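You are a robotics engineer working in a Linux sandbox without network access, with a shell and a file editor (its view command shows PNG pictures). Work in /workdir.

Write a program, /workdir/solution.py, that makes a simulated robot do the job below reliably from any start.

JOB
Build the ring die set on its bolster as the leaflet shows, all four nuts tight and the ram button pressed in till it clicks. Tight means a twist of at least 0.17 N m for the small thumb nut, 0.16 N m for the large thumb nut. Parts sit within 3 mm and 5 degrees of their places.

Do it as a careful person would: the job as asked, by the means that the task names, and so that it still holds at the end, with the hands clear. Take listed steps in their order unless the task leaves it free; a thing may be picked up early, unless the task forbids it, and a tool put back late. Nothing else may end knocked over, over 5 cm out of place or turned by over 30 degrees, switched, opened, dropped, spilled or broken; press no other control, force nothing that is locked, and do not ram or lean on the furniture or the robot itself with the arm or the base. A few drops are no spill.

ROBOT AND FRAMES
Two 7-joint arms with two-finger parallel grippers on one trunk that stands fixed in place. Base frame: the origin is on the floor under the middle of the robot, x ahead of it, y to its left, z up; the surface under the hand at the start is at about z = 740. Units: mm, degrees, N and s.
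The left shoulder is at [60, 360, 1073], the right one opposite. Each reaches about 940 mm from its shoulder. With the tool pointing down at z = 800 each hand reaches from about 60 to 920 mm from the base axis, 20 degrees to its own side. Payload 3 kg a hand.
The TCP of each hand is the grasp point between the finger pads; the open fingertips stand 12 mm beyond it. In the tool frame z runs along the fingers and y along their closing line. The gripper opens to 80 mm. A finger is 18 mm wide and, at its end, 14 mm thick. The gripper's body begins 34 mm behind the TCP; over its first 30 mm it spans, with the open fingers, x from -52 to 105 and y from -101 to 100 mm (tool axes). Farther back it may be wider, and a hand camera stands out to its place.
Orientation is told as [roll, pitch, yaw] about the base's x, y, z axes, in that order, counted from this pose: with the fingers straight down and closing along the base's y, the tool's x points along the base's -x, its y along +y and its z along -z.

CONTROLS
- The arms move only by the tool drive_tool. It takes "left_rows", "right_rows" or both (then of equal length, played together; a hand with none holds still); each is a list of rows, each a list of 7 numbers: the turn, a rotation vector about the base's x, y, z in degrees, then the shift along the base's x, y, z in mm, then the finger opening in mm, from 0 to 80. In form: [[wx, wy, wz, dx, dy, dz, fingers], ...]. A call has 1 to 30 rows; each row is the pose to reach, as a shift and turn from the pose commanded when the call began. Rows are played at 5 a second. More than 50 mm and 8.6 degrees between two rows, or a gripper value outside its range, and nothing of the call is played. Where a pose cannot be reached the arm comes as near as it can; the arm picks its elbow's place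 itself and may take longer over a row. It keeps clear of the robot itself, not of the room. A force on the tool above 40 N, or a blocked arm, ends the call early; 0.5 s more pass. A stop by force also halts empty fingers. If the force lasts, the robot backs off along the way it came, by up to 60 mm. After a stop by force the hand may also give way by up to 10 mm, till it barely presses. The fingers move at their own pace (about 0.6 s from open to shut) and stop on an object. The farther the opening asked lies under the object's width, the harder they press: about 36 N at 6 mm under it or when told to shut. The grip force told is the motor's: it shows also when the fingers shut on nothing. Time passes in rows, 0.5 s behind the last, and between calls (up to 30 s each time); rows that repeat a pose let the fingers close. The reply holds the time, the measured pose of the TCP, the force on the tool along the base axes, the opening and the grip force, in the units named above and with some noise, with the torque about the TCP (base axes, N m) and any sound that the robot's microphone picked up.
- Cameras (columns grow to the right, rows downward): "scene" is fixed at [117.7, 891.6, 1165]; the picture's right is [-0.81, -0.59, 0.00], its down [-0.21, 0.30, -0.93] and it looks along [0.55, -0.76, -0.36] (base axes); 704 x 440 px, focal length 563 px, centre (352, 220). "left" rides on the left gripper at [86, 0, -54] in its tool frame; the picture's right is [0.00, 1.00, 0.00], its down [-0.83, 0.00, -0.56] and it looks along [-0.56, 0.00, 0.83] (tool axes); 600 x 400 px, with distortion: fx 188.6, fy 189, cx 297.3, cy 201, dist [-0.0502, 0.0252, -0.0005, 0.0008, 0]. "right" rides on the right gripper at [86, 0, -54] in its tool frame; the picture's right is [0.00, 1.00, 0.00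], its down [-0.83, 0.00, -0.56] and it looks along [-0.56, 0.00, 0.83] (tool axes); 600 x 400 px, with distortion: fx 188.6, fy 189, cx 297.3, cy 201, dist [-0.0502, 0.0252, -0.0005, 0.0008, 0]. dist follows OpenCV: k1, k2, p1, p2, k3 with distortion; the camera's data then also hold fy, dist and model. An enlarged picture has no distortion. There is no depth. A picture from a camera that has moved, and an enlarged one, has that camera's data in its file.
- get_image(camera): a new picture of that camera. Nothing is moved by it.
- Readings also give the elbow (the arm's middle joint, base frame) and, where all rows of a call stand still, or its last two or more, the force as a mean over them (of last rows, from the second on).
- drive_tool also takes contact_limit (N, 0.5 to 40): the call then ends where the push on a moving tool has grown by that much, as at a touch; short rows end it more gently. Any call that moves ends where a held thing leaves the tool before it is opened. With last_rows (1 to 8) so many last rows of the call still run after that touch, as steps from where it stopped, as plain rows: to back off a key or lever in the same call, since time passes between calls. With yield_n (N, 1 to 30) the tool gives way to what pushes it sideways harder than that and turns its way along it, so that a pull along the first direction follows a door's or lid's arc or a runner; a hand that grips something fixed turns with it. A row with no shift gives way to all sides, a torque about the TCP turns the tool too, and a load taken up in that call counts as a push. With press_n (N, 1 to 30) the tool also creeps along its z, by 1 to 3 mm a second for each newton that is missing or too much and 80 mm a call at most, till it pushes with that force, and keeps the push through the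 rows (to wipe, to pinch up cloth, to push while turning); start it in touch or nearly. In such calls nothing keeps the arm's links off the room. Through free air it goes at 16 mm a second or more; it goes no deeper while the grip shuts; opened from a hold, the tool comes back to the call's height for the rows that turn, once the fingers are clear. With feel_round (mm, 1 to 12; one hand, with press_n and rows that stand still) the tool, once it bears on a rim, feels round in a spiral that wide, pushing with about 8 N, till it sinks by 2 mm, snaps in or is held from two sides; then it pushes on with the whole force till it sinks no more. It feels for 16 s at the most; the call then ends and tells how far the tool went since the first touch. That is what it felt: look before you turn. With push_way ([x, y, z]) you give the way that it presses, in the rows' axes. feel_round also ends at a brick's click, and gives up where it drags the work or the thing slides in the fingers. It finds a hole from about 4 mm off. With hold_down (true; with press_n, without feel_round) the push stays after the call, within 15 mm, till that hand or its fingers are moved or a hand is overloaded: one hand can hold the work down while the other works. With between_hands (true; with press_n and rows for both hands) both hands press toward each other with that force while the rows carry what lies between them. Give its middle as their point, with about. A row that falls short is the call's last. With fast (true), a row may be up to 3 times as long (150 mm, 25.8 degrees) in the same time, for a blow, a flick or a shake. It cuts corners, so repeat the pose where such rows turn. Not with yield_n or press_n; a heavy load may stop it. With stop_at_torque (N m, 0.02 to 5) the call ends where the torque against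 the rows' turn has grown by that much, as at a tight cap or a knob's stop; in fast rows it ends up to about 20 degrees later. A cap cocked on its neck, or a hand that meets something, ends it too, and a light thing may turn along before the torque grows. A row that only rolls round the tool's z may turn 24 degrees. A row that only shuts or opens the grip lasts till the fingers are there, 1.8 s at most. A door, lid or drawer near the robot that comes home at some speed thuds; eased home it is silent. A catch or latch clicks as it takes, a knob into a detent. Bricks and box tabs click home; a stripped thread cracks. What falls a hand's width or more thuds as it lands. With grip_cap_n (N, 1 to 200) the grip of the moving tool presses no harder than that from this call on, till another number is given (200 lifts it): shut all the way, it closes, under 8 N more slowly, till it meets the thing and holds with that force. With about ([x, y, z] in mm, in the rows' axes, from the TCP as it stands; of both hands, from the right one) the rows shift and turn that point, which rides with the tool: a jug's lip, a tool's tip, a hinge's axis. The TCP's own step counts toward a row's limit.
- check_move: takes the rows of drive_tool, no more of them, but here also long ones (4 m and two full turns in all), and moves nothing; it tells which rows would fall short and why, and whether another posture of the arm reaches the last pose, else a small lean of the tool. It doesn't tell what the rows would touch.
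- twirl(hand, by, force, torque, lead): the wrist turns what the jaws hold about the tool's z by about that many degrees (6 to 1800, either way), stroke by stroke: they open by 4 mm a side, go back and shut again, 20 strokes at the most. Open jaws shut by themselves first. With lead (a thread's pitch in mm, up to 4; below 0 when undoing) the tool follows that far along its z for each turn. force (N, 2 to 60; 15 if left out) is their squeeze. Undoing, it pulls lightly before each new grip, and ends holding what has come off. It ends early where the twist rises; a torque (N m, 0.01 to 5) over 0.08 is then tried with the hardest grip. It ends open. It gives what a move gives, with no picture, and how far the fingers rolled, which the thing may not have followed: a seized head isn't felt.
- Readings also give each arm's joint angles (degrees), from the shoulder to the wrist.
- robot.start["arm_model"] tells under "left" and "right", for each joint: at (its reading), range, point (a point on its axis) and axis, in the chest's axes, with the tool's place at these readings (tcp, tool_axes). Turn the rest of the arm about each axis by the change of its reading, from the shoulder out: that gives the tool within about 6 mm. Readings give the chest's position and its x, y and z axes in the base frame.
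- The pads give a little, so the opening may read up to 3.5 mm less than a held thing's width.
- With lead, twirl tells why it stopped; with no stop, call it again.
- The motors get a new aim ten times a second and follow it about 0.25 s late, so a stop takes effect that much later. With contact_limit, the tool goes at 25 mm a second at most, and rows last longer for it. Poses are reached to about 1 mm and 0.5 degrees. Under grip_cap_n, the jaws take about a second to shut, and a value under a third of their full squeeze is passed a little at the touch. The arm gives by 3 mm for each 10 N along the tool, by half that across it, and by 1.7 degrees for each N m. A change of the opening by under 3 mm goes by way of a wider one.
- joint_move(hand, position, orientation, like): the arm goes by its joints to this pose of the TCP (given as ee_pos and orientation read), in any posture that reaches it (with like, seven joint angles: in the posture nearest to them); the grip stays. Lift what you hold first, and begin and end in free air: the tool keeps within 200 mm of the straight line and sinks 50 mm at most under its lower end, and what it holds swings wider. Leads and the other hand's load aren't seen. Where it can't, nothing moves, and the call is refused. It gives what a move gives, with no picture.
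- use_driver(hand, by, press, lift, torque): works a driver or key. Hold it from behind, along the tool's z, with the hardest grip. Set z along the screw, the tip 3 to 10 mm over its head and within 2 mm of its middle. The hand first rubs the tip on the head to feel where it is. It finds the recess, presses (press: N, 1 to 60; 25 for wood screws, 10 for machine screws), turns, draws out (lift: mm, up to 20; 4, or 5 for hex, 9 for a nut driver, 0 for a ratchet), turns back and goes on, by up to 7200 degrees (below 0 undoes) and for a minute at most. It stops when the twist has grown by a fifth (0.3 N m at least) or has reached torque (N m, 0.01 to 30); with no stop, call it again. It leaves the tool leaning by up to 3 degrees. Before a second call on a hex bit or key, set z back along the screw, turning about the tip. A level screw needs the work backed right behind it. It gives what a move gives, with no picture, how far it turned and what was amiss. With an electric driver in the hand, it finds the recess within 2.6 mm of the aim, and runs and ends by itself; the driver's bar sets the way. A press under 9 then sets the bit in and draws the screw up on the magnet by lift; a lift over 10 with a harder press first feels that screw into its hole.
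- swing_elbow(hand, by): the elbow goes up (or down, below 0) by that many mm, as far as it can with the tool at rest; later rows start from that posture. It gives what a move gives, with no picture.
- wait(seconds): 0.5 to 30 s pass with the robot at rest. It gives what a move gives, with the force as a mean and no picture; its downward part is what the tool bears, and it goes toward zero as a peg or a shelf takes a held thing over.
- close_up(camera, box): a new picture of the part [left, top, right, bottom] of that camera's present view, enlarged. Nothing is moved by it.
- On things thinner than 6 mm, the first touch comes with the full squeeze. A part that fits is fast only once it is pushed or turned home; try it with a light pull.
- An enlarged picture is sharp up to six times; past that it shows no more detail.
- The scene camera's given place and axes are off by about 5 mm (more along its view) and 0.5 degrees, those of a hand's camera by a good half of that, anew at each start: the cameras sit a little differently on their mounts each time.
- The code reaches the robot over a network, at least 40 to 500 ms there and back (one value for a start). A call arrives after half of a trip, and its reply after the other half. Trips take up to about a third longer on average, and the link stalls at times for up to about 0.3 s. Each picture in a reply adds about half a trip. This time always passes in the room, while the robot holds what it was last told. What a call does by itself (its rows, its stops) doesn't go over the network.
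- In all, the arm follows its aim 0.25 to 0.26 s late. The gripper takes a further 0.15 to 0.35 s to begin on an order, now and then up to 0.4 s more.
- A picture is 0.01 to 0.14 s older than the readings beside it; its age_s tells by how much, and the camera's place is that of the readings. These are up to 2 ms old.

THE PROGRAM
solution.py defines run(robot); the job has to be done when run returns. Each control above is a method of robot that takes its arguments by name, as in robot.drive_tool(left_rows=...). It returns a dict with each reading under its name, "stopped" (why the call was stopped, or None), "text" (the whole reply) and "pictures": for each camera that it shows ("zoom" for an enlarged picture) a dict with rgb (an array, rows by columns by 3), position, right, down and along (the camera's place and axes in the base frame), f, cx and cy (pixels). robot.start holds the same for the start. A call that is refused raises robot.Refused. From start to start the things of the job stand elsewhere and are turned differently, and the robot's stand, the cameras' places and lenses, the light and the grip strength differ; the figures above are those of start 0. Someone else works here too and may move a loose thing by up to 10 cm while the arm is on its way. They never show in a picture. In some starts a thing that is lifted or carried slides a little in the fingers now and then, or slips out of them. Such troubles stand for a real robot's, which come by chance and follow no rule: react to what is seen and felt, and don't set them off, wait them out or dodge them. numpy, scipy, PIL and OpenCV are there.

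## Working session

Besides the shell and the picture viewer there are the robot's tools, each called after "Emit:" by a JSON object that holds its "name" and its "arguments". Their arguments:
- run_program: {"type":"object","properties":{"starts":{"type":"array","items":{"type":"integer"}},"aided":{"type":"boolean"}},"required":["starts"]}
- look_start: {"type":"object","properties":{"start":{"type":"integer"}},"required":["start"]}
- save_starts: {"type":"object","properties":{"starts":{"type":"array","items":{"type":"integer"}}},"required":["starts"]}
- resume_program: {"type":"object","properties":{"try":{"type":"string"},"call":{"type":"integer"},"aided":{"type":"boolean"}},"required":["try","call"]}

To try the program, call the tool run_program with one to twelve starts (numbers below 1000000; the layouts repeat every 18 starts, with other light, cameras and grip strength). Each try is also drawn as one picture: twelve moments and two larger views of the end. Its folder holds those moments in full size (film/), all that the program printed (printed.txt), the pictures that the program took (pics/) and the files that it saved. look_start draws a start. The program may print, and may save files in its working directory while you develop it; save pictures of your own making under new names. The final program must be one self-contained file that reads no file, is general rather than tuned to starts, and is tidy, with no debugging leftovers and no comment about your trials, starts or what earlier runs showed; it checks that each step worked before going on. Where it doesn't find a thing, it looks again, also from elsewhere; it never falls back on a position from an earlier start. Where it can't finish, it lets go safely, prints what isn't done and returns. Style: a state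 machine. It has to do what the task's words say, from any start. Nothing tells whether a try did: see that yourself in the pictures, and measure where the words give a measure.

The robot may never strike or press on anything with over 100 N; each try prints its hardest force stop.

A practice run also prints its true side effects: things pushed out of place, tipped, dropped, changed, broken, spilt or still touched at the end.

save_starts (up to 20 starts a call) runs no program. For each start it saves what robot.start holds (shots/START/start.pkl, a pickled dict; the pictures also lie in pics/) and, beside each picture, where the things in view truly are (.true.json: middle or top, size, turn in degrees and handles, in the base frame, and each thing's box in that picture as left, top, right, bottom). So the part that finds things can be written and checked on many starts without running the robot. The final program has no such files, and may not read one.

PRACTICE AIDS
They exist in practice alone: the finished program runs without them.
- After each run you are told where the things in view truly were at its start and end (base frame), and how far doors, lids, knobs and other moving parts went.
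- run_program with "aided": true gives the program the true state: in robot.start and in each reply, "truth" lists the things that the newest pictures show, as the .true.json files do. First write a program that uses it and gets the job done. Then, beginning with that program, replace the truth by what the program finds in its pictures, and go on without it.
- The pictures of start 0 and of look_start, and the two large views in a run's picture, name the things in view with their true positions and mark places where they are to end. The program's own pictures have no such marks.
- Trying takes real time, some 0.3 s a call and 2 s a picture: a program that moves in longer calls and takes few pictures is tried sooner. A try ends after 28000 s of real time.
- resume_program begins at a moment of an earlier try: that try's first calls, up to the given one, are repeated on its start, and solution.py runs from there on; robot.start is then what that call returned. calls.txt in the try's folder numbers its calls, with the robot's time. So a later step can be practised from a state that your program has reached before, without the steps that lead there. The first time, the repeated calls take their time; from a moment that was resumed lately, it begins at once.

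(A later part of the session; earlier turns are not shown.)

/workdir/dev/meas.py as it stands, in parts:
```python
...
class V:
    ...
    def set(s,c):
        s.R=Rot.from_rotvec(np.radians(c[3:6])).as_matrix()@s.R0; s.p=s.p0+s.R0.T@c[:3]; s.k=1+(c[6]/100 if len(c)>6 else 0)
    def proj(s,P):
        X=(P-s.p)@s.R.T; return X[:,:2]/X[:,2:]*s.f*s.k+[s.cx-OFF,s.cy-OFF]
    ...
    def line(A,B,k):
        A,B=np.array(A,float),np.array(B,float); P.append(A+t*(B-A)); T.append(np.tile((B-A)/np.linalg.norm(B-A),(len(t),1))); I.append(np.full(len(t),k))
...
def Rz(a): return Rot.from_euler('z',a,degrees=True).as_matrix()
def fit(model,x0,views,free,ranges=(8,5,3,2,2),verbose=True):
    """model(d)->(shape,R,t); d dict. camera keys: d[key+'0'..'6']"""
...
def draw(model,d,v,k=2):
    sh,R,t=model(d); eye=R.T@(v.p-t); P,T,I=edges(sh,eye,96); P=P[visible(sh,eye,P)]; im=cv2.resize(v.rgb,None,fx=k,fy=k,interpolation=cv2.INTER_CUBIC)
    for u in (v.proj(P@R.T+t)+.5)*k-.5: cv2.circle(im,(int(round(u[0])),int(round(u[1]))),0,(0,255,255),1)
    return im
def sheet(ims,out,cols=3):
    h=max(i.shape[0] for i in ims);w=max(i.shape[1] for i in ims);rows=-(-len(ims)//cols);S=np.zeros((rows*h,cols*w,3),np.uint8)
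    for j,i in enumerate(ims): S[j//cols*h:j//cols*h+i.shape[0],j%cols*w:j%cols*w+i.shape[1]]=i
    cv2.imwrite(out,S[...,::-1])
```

View /workdir/pics/m.png

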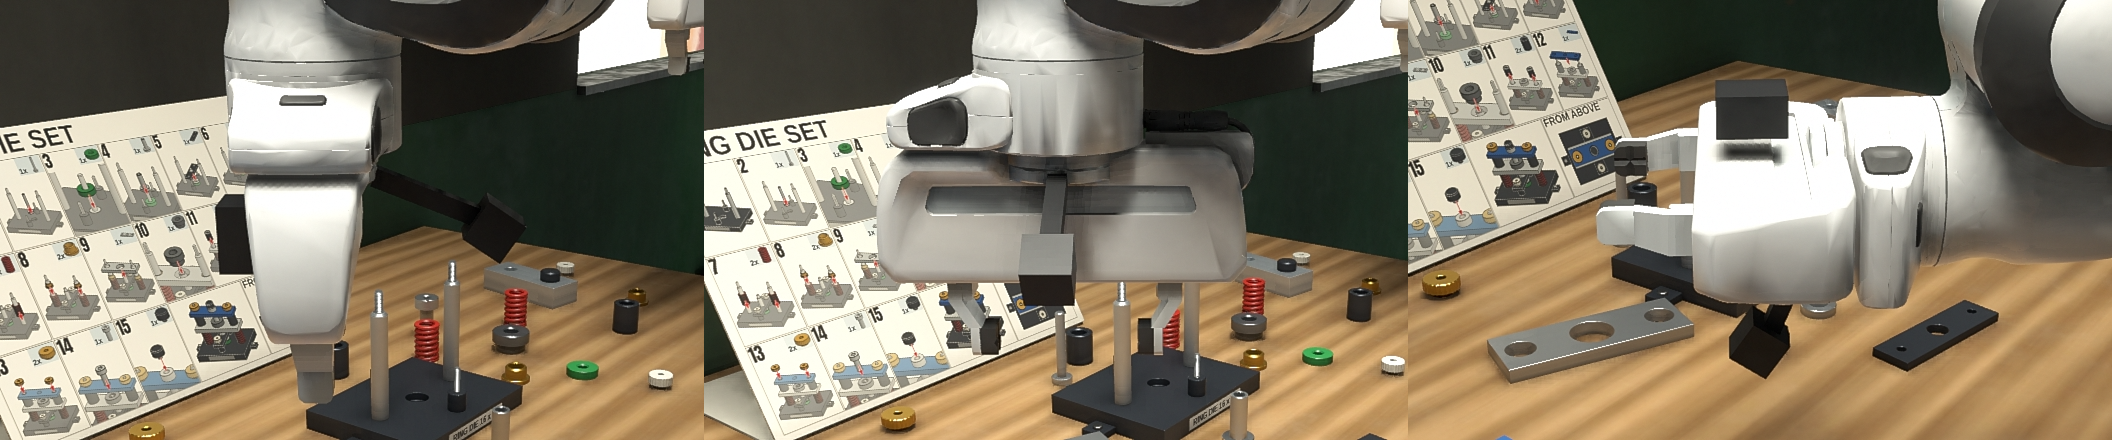

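View /workdir/pics/m2.png

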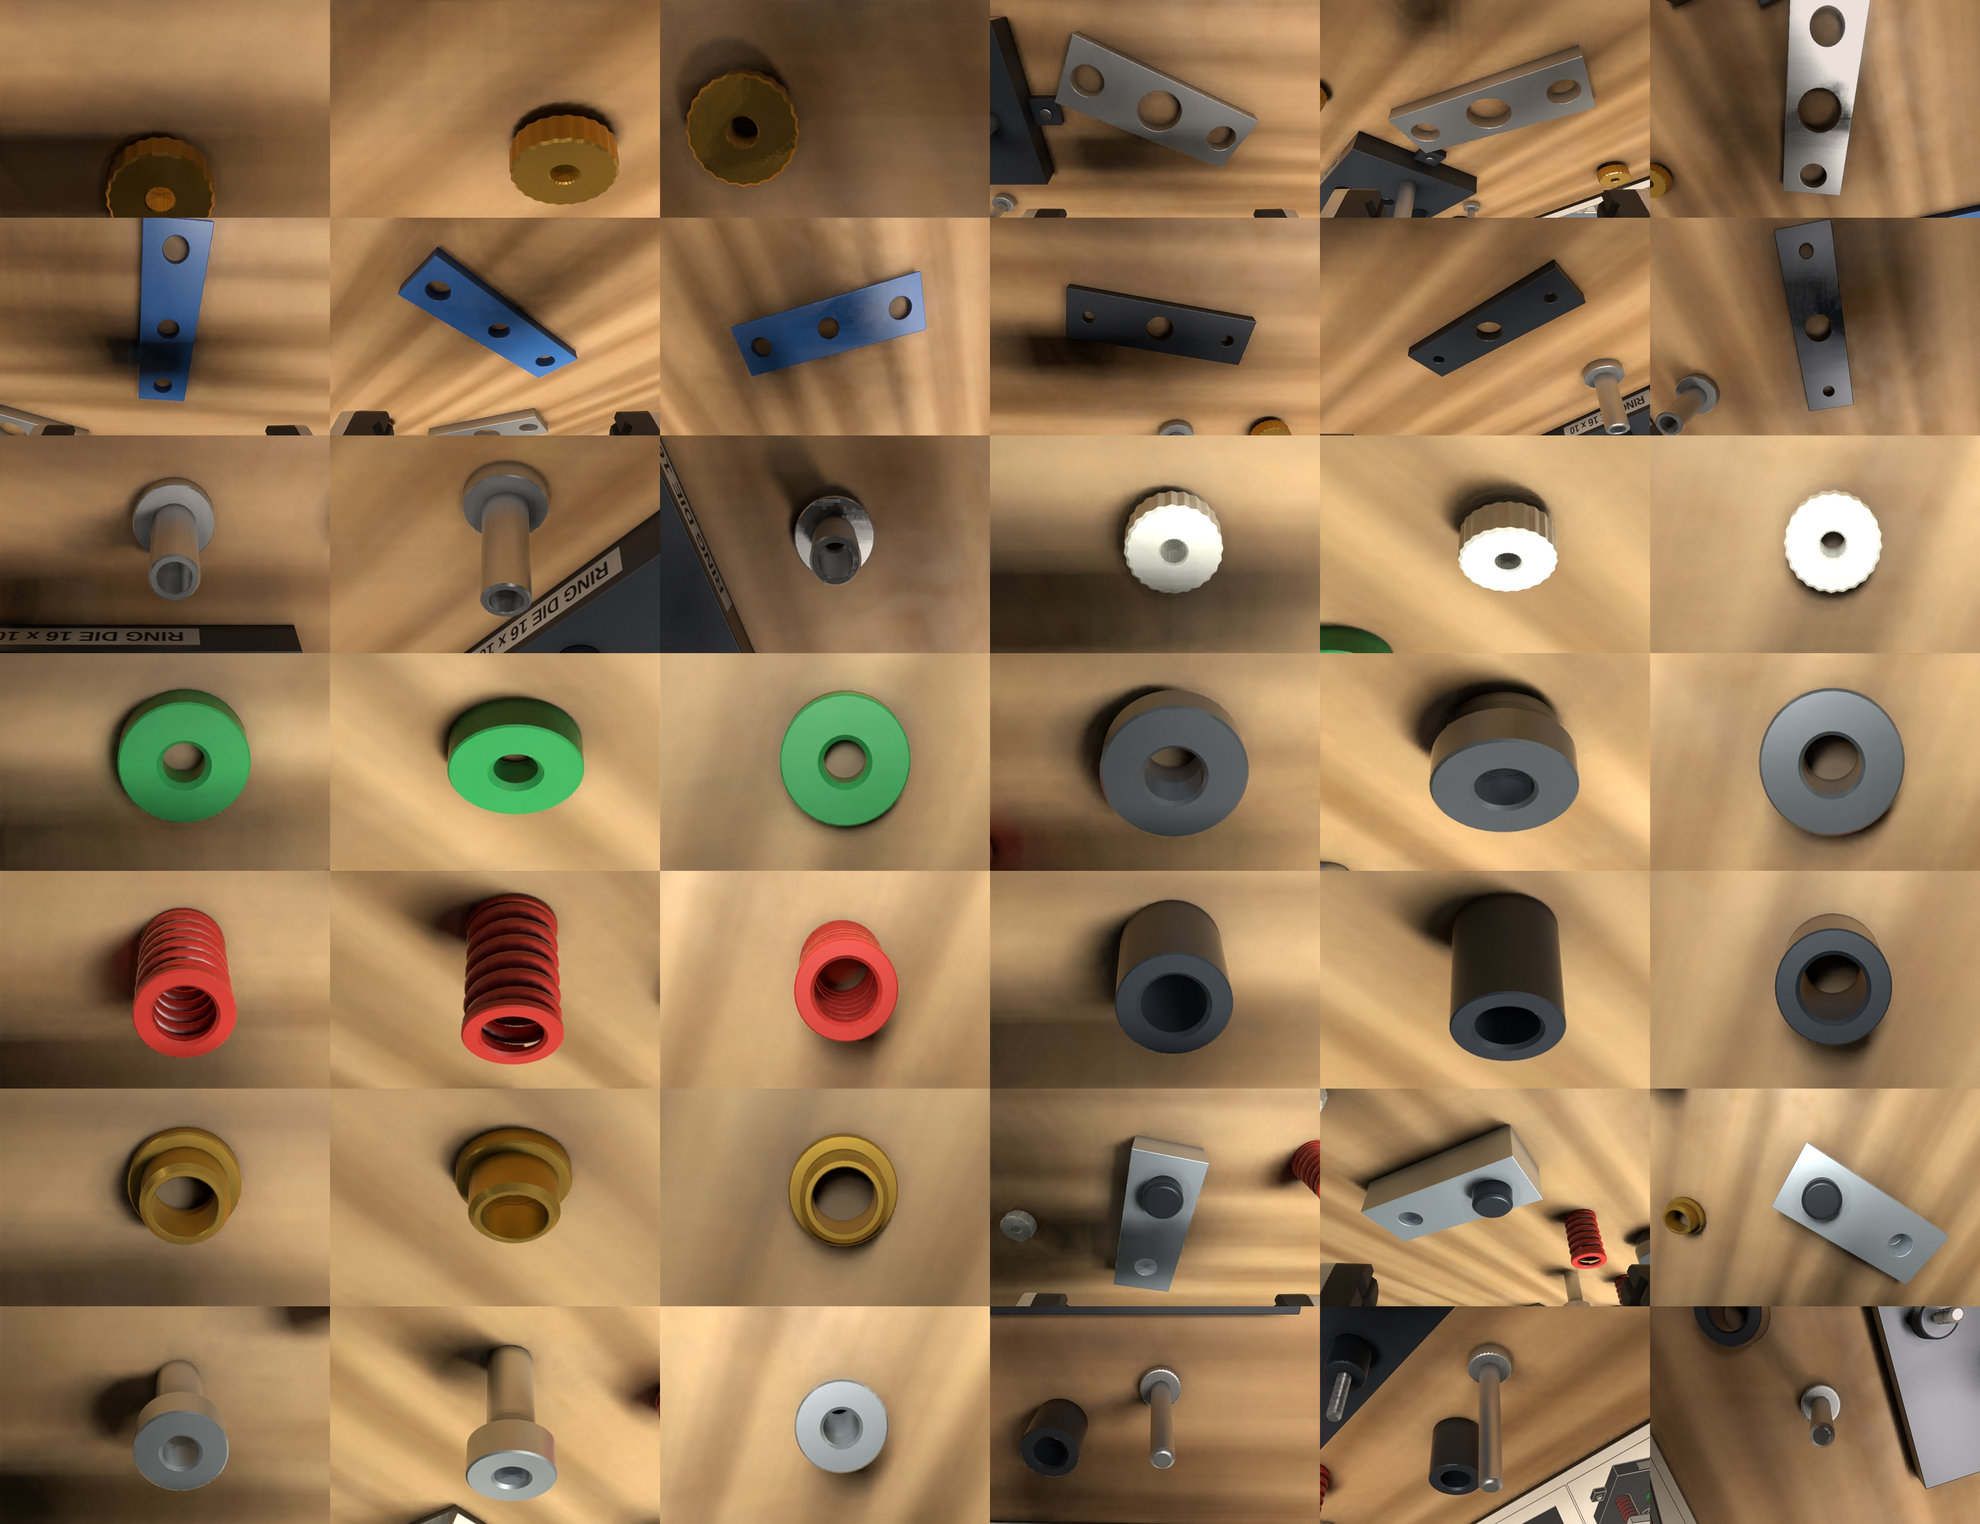

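```bash
cd /workdir/dev; cat > m2.py <<'E'
import pickle,meas
from meas import *
R0=np.diag([-1.,1,-1])
def ori(rpy): return Rot.from_euler('xyz',rpy,degrees=True).as_matrix()@R0
D=pickle.load(open('../runs/006_start0/data.pkl','rb'));cal=pickle.load(open('cal0.pkl','rb'))
ims=[]
for h,n,P,z,r in D[:3]:
    v=V(z['pictures']['zoom'],'scene'); v.set(np.array([cal['scene%d'%i] for i in range(6)]))
    R=ori(z['left_orientation']);t=np.array(z['left_ee_pos']);k=2.5
    im=cv2.resize(v.rgb,None,fx=k,fy=k,interpolation=cv2.INTER_CUBIC)
    im=(255*(im/255.)**0.6).astype(np.uint8)
    def ln(a,b,c):
        u=(v.proj(np.array([a,b])@R.T+t)+.5)*k; cv2.line(im,tuple(map(int,u[0])),tuple(map(int,u[1])),c,1,cv2.LINE_AA)
    def box(c,hs,col,Q=np.eye(3)):
        import itertools
        C=[np.array(s) for s in itertools.product((-1,1),repeat=3)]
        for a in C:
            for b in C:
                if np.abs(a-b).sum()==2: ln(c+Q@(a*hs),c+Q@(b*hs),col)
    import sys
    box(np.array([0,0,-67]),np.array([20,100,33]),(255,0,0))
    box(np.array([-42,0,-72]),np.array([10,20,20]),(0,255,0))
    Q=np.array([[.826,0,.564],[0,1,0],[-.564,0,.826]]).T
    Q=np.array([[.826,0,.564],[0,1,0],[-.564,0,.826]]).T
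    box(np.array([86,0,-54])-12*np.array([-.564,0,.826]),np.array([12,12,12]),(0,255,255),Q)
    for s in(1,-1): box(np.array([0,s*47,3]),np.array([9,7,9]),(255,255,0))
    ims.append(im[:, 350:1450])
sheet(ims,'../pics/m.png',2)
E
python3 m2.py
```

```text
Traceback (most recent call last):
  File "/workdir/dev/m2.py", line 9, in <module>
    R=ori(z['left_orientation']);t=np.array(z['left_ee_pos']);k=2.5
          ~^^^^^^^^^^^^^^^^^^^^
KeyError: 'left_orientation'
```

View /workdir/pics/m.png

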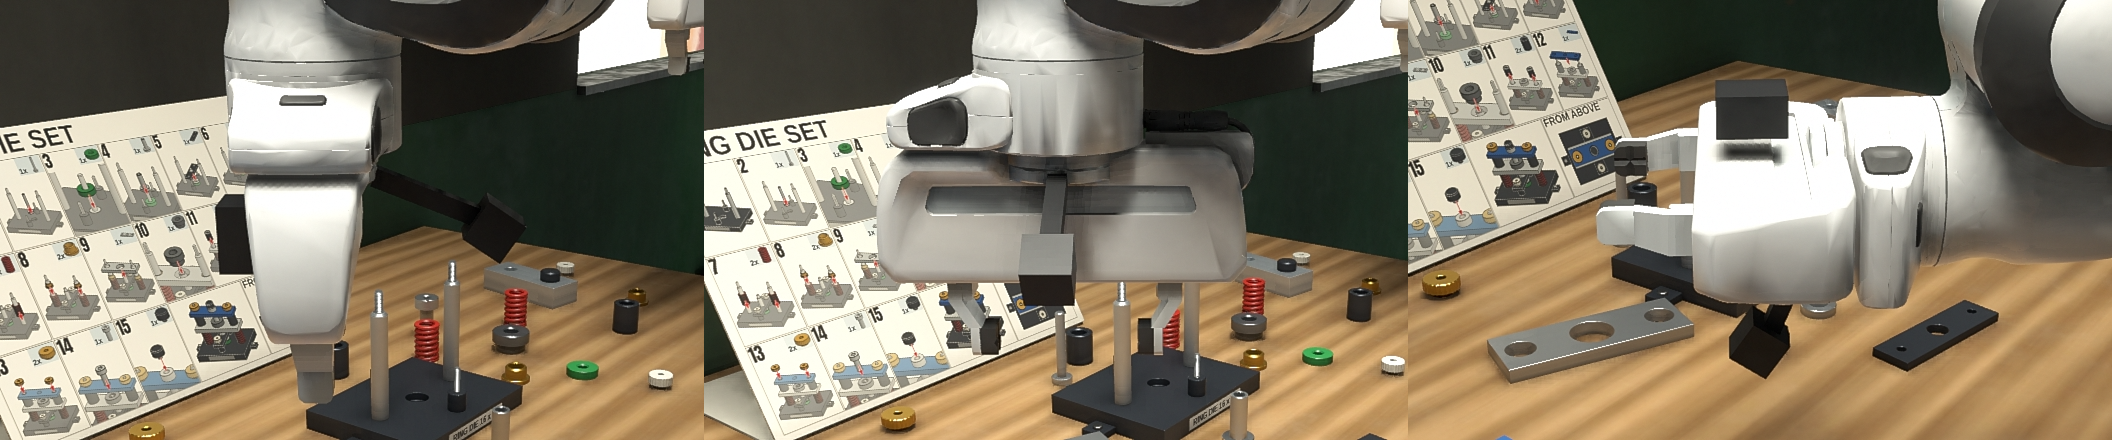

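```bash
cd /workdir/dev; sed -i "s/z\['left_orientation'\]/r['left_orientation']/; s/z\['left_ee_pos'\]/r['left_ee_pos']/" m2.py; python3 m2.py
```

```text
(no output)
```

View /workdir/pics/m.png

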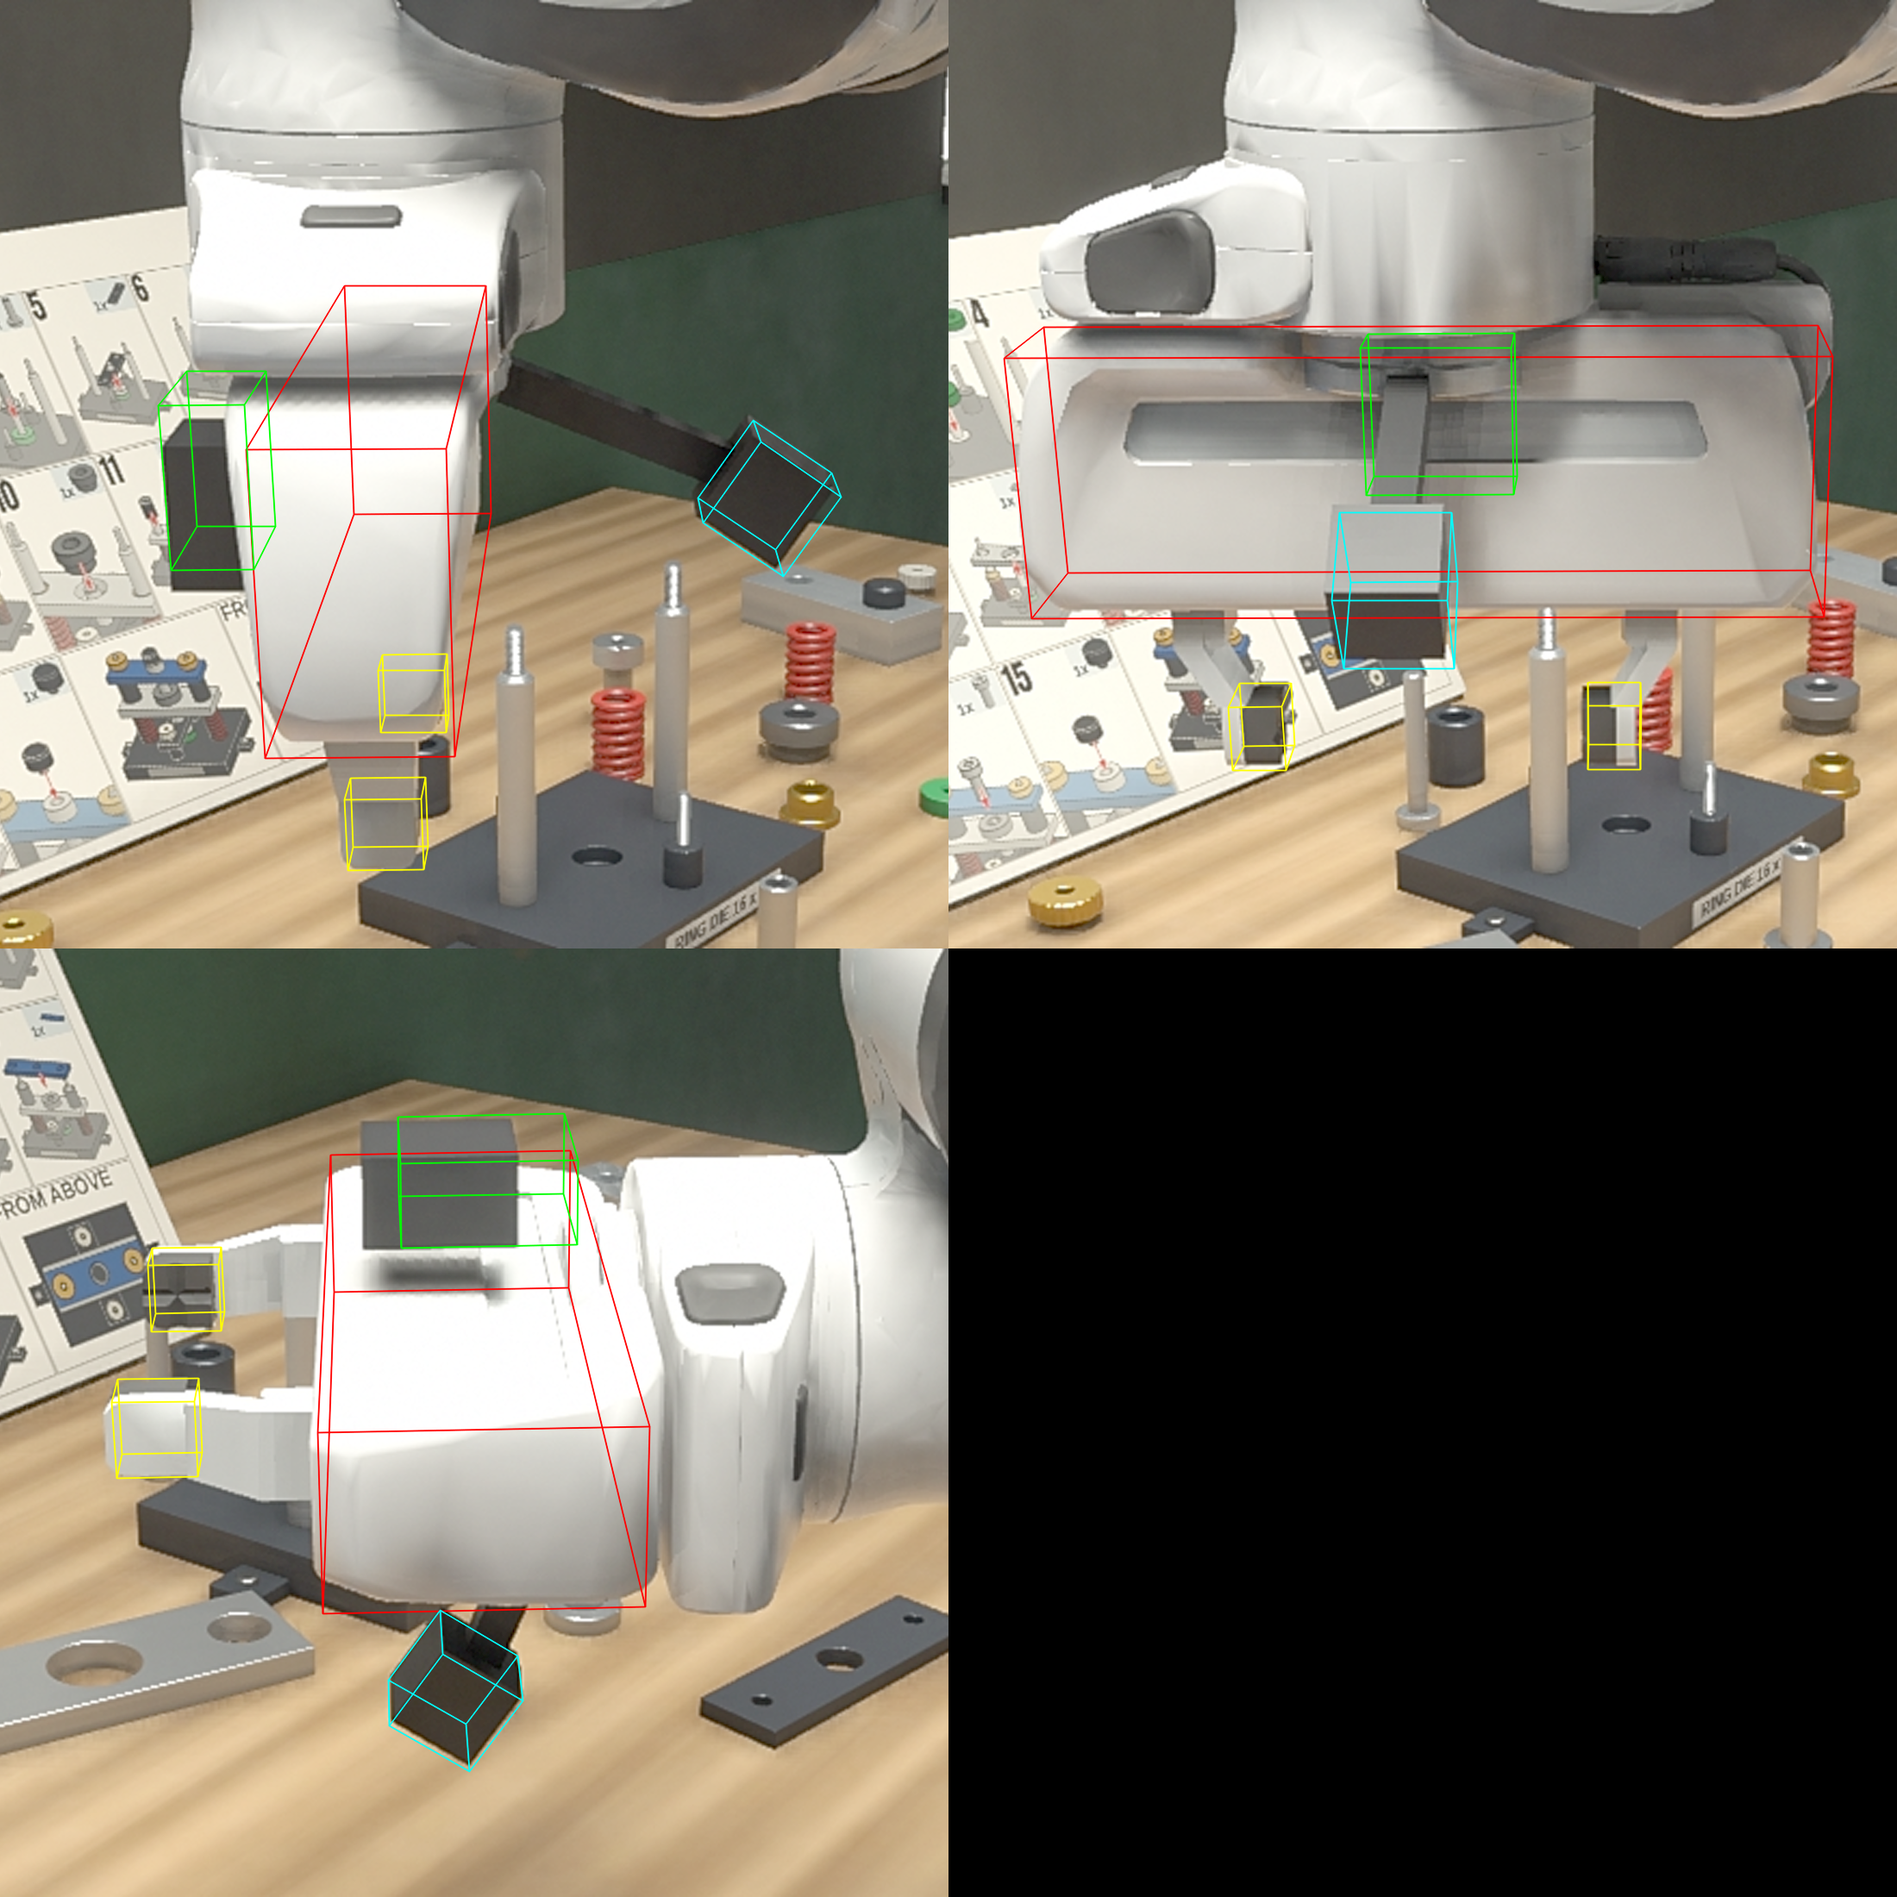

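```bash
cd /workdir/dev; cat > m3.py <<'E'
import pickle,meas,sys
from meas import *
D=pickle.load(open('../runs/006_start0/data.pkl','rb'));cal=pickle.load(open('cal0.pkl','rb'))
cal={k:v for k,v in cal.items() if k[:4] in('left','righ')}
def rnd(d):
    sh=[];z=0
    for i in range(3):
        if 'r%d'%i in d: sh.append(('cyl',0,0,d['r%d'%i],z,d['h%d'%i])); z=d['h%d'%i]
    if 'b' in d: sh.append(('ring',0,0,d['b'],z))
    return sh,np.eye(3),np.array([d['x'],d['y'],d.get('z',740)])
def plate(d):
    sh=[('box',0,0,d['hx'],d['hy'],0,d['h']),('ring',0,0,d['rc'],d['h']),('ring',d['e'],0,d['re'],d['h']),('ring',-d['e'],0,d['re'],d['h'])]
    return sh,Rz(d['yaw']),np.array([d['x'],d['y'],740])
def holder(d):
    sh=[('box',d['ox'],0,d['hx'],d['hy'],0,d['h']),('cyl',0,0,d['r'],d['h'],d['h1']),('ring',2*d['ox'],0,d['b'],d['h'])]
    return sh,Rz(d['yaw']),np.array([d['x'],d['y'],740])
M={'large nut':(rnd,dict(x=539,y=243.5,r0=10,h0=4,r1=16,h1=15,b=4.2)),
'die plate':(plate,dict(x=663,y=322,yaw=65,hx=76,hy=27,h=12,rc=16.5,e=58,re=12)),
'top plate':(plate,dict(x=540,y=490,yaw=-5,hx=76,hy=22,h=10,rc=8.6,e=58,re=9)),
'clamp strap':(plate,dict(x=449,y=154,yaw=80,hx=60,hy=17,h=8,rc=9,e=46,re=4)),
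'lower punch':(rnd,dict(x=550,y=169,r0=15,h0=8,r1=8,h1=50,b=5.6)),
'small nut':(rnd,dict(x=504,y=-71,r0=8,h0=5,r1=12.3,h1=15,b=3.4)),
'pad':(rnd,dict(x=585,y=-55,r0=17,h0=10,b=7)),
'ring die':(rnd,dict(x=685,y=-74,r0=16,h0=11,r1=21,h1=23,b=10)),
'spring':(rnd,dict(x=724,y=-150,r0=14,h0=42,b=9.5)),
'collar':(rnd,dict(x=609,y=-209,r0=15,h0=35,b=9.5)),
'bush':(rnd,dict(x=642,y=-312,r0=15,h0=5,r1=11.5,h1=17,b=8.6)),
'button':(holder,dict(x=737,y=-255,yaw=-11,ox=31,hx=55,hy=24,h=28,r=13,h1=41,b=7)),
'upper punch':(rnd,dict(x=787,y=-53,r0=8,h0=37,r1=14,h1=49,b=6.5)),
'core rod':(rnd,dict(x=774,y=157,r0=11,h0=6,r1=5,h1=79))}
ims=[]
for name,(m,d) in M.items():
    if len(sys.argv)>1 and name not in sys.argv[1:]: continue
    views=[V(z['pictures']['zoom'],h) for h,n,P,z,r in D if n==name]
    free=list(d); d.update(cal)
    d=fit(m,d,views,[k for k in free if k in('x','y','yaw')],ranges=(25,12,6),verbose=False)
    print(name,end=' ');d=fit(m,d,views,free,ranges=(8,5,3,3))
    ims+=[draw(m,d,v,1)[:,100:500] for v in views]
sheet(ims,'../pics/m.png',6)
E
time python3 m3.py
```

```text
large nut {'x': 540.36, 'y': 243.39, 'r0': -0.01, 'h0': 2.68, 'r1': 16.19, 'h1': 14.37, 'b': 3.6} med res 0.524 64
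die plate {'x': 663.53, 'y': 321.37, 'yaw': 64.46, 'hx': 76.18, 'hy': 27.12, 'h': 11.08, 'rc': 17.72, 'e': 58.19, 're': 12.22} med res 0.344 847
top plate {'x': 540.76, 'y': 488.98, 'yaw': -4.77, 'hx': 76.1, 'hy': 21.89, 'h': 9.28, 'rc': 8.69, 'e': 58.26, 're': 8.74} med res 0.299 895
clamp strap {'x': 450.03, 'y': 153.34, 'yaw': 79.52, 'hx': 60.23, 'hy': 17.12, 'h': 6.88, 'rc': 8.98, 'e': 46.14, 're': 4.17} med res 0.292 893
lower punch {'x': 551.1, 'y': 168.5, 'r0': 14.77, 'h0': 6.78, 'r1': 8.07, 'h1': 48.49, 'b': 5.49} med res 0.57 692
small nut {'x': 504.33, 'y': -71.45, 'r0': 7.37, 'h0': 5.04, 'r1': 12.4, 'h1': 13.62, 'b': 3.35} med res 0.509 412
pad {'x': 585.57, 'y': -55.82, 'r0': 16.94, 'h0': 9.25, 'b': 7.05} med res 0.765 385
ring die {'x': 685.59, 'y': -73.91, 'r0': 16.42, 'h0': 10.87, 'r1': 20.93, 'h1': 22.78, 'b': 9.68} med res 0.603 357
spring {'x': 725.29, 'y': -150.22, 'r0': 13.94, 'h0': 40.94, 'b': 9.69} med res 0.499 394
collar {'x': 608.5, 'y': -209.11, 'r0': 14.92, 'h0': 34.62, 'b': 9.62} med res 0.608 335
bush {'x': 641.98, 'y': -312.64, 'r0': 14.96, 'h0': 4.36, 'r1': 11.49, 'h1': 15.73, 'b': 8.41} med res 0.494 582
button {'x': 737.06, 'y': -255.79, 'yaw': -11.5, 'ox': 32.42, 'hx': 58.31, 'hy': 23.9, 'h': 27.75, 'r': 12.9, 'h1': 39.03, 'b': 6.14} med res 0.478 808
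upper punch {'x': 787.32, 'y': -53.3, 'r0': 8.0, 'h0': 36.2, 'r1': 13.74, 'h1': 48.5, 'b': 6.42} med res 0.513 492
core rod {'x': 774.98, 'y': 156.14, 'r0': 10.88, 'h0': 6.8, 'r1': 4.97, 'h1': 76.88} med res 0.59 599/workdir/dev/meas.py:26: RuntimeWarning: invalid value encountered in arccos
  d=np.hypot(eye[0]-x,eye[1]-y); th=np.arctan2(eye[1]-y,eye[0]-x); w=np.arccos(min(1,r/d))

real	0m16.379s
user	0m15.669s
sys	0m0.632s
```

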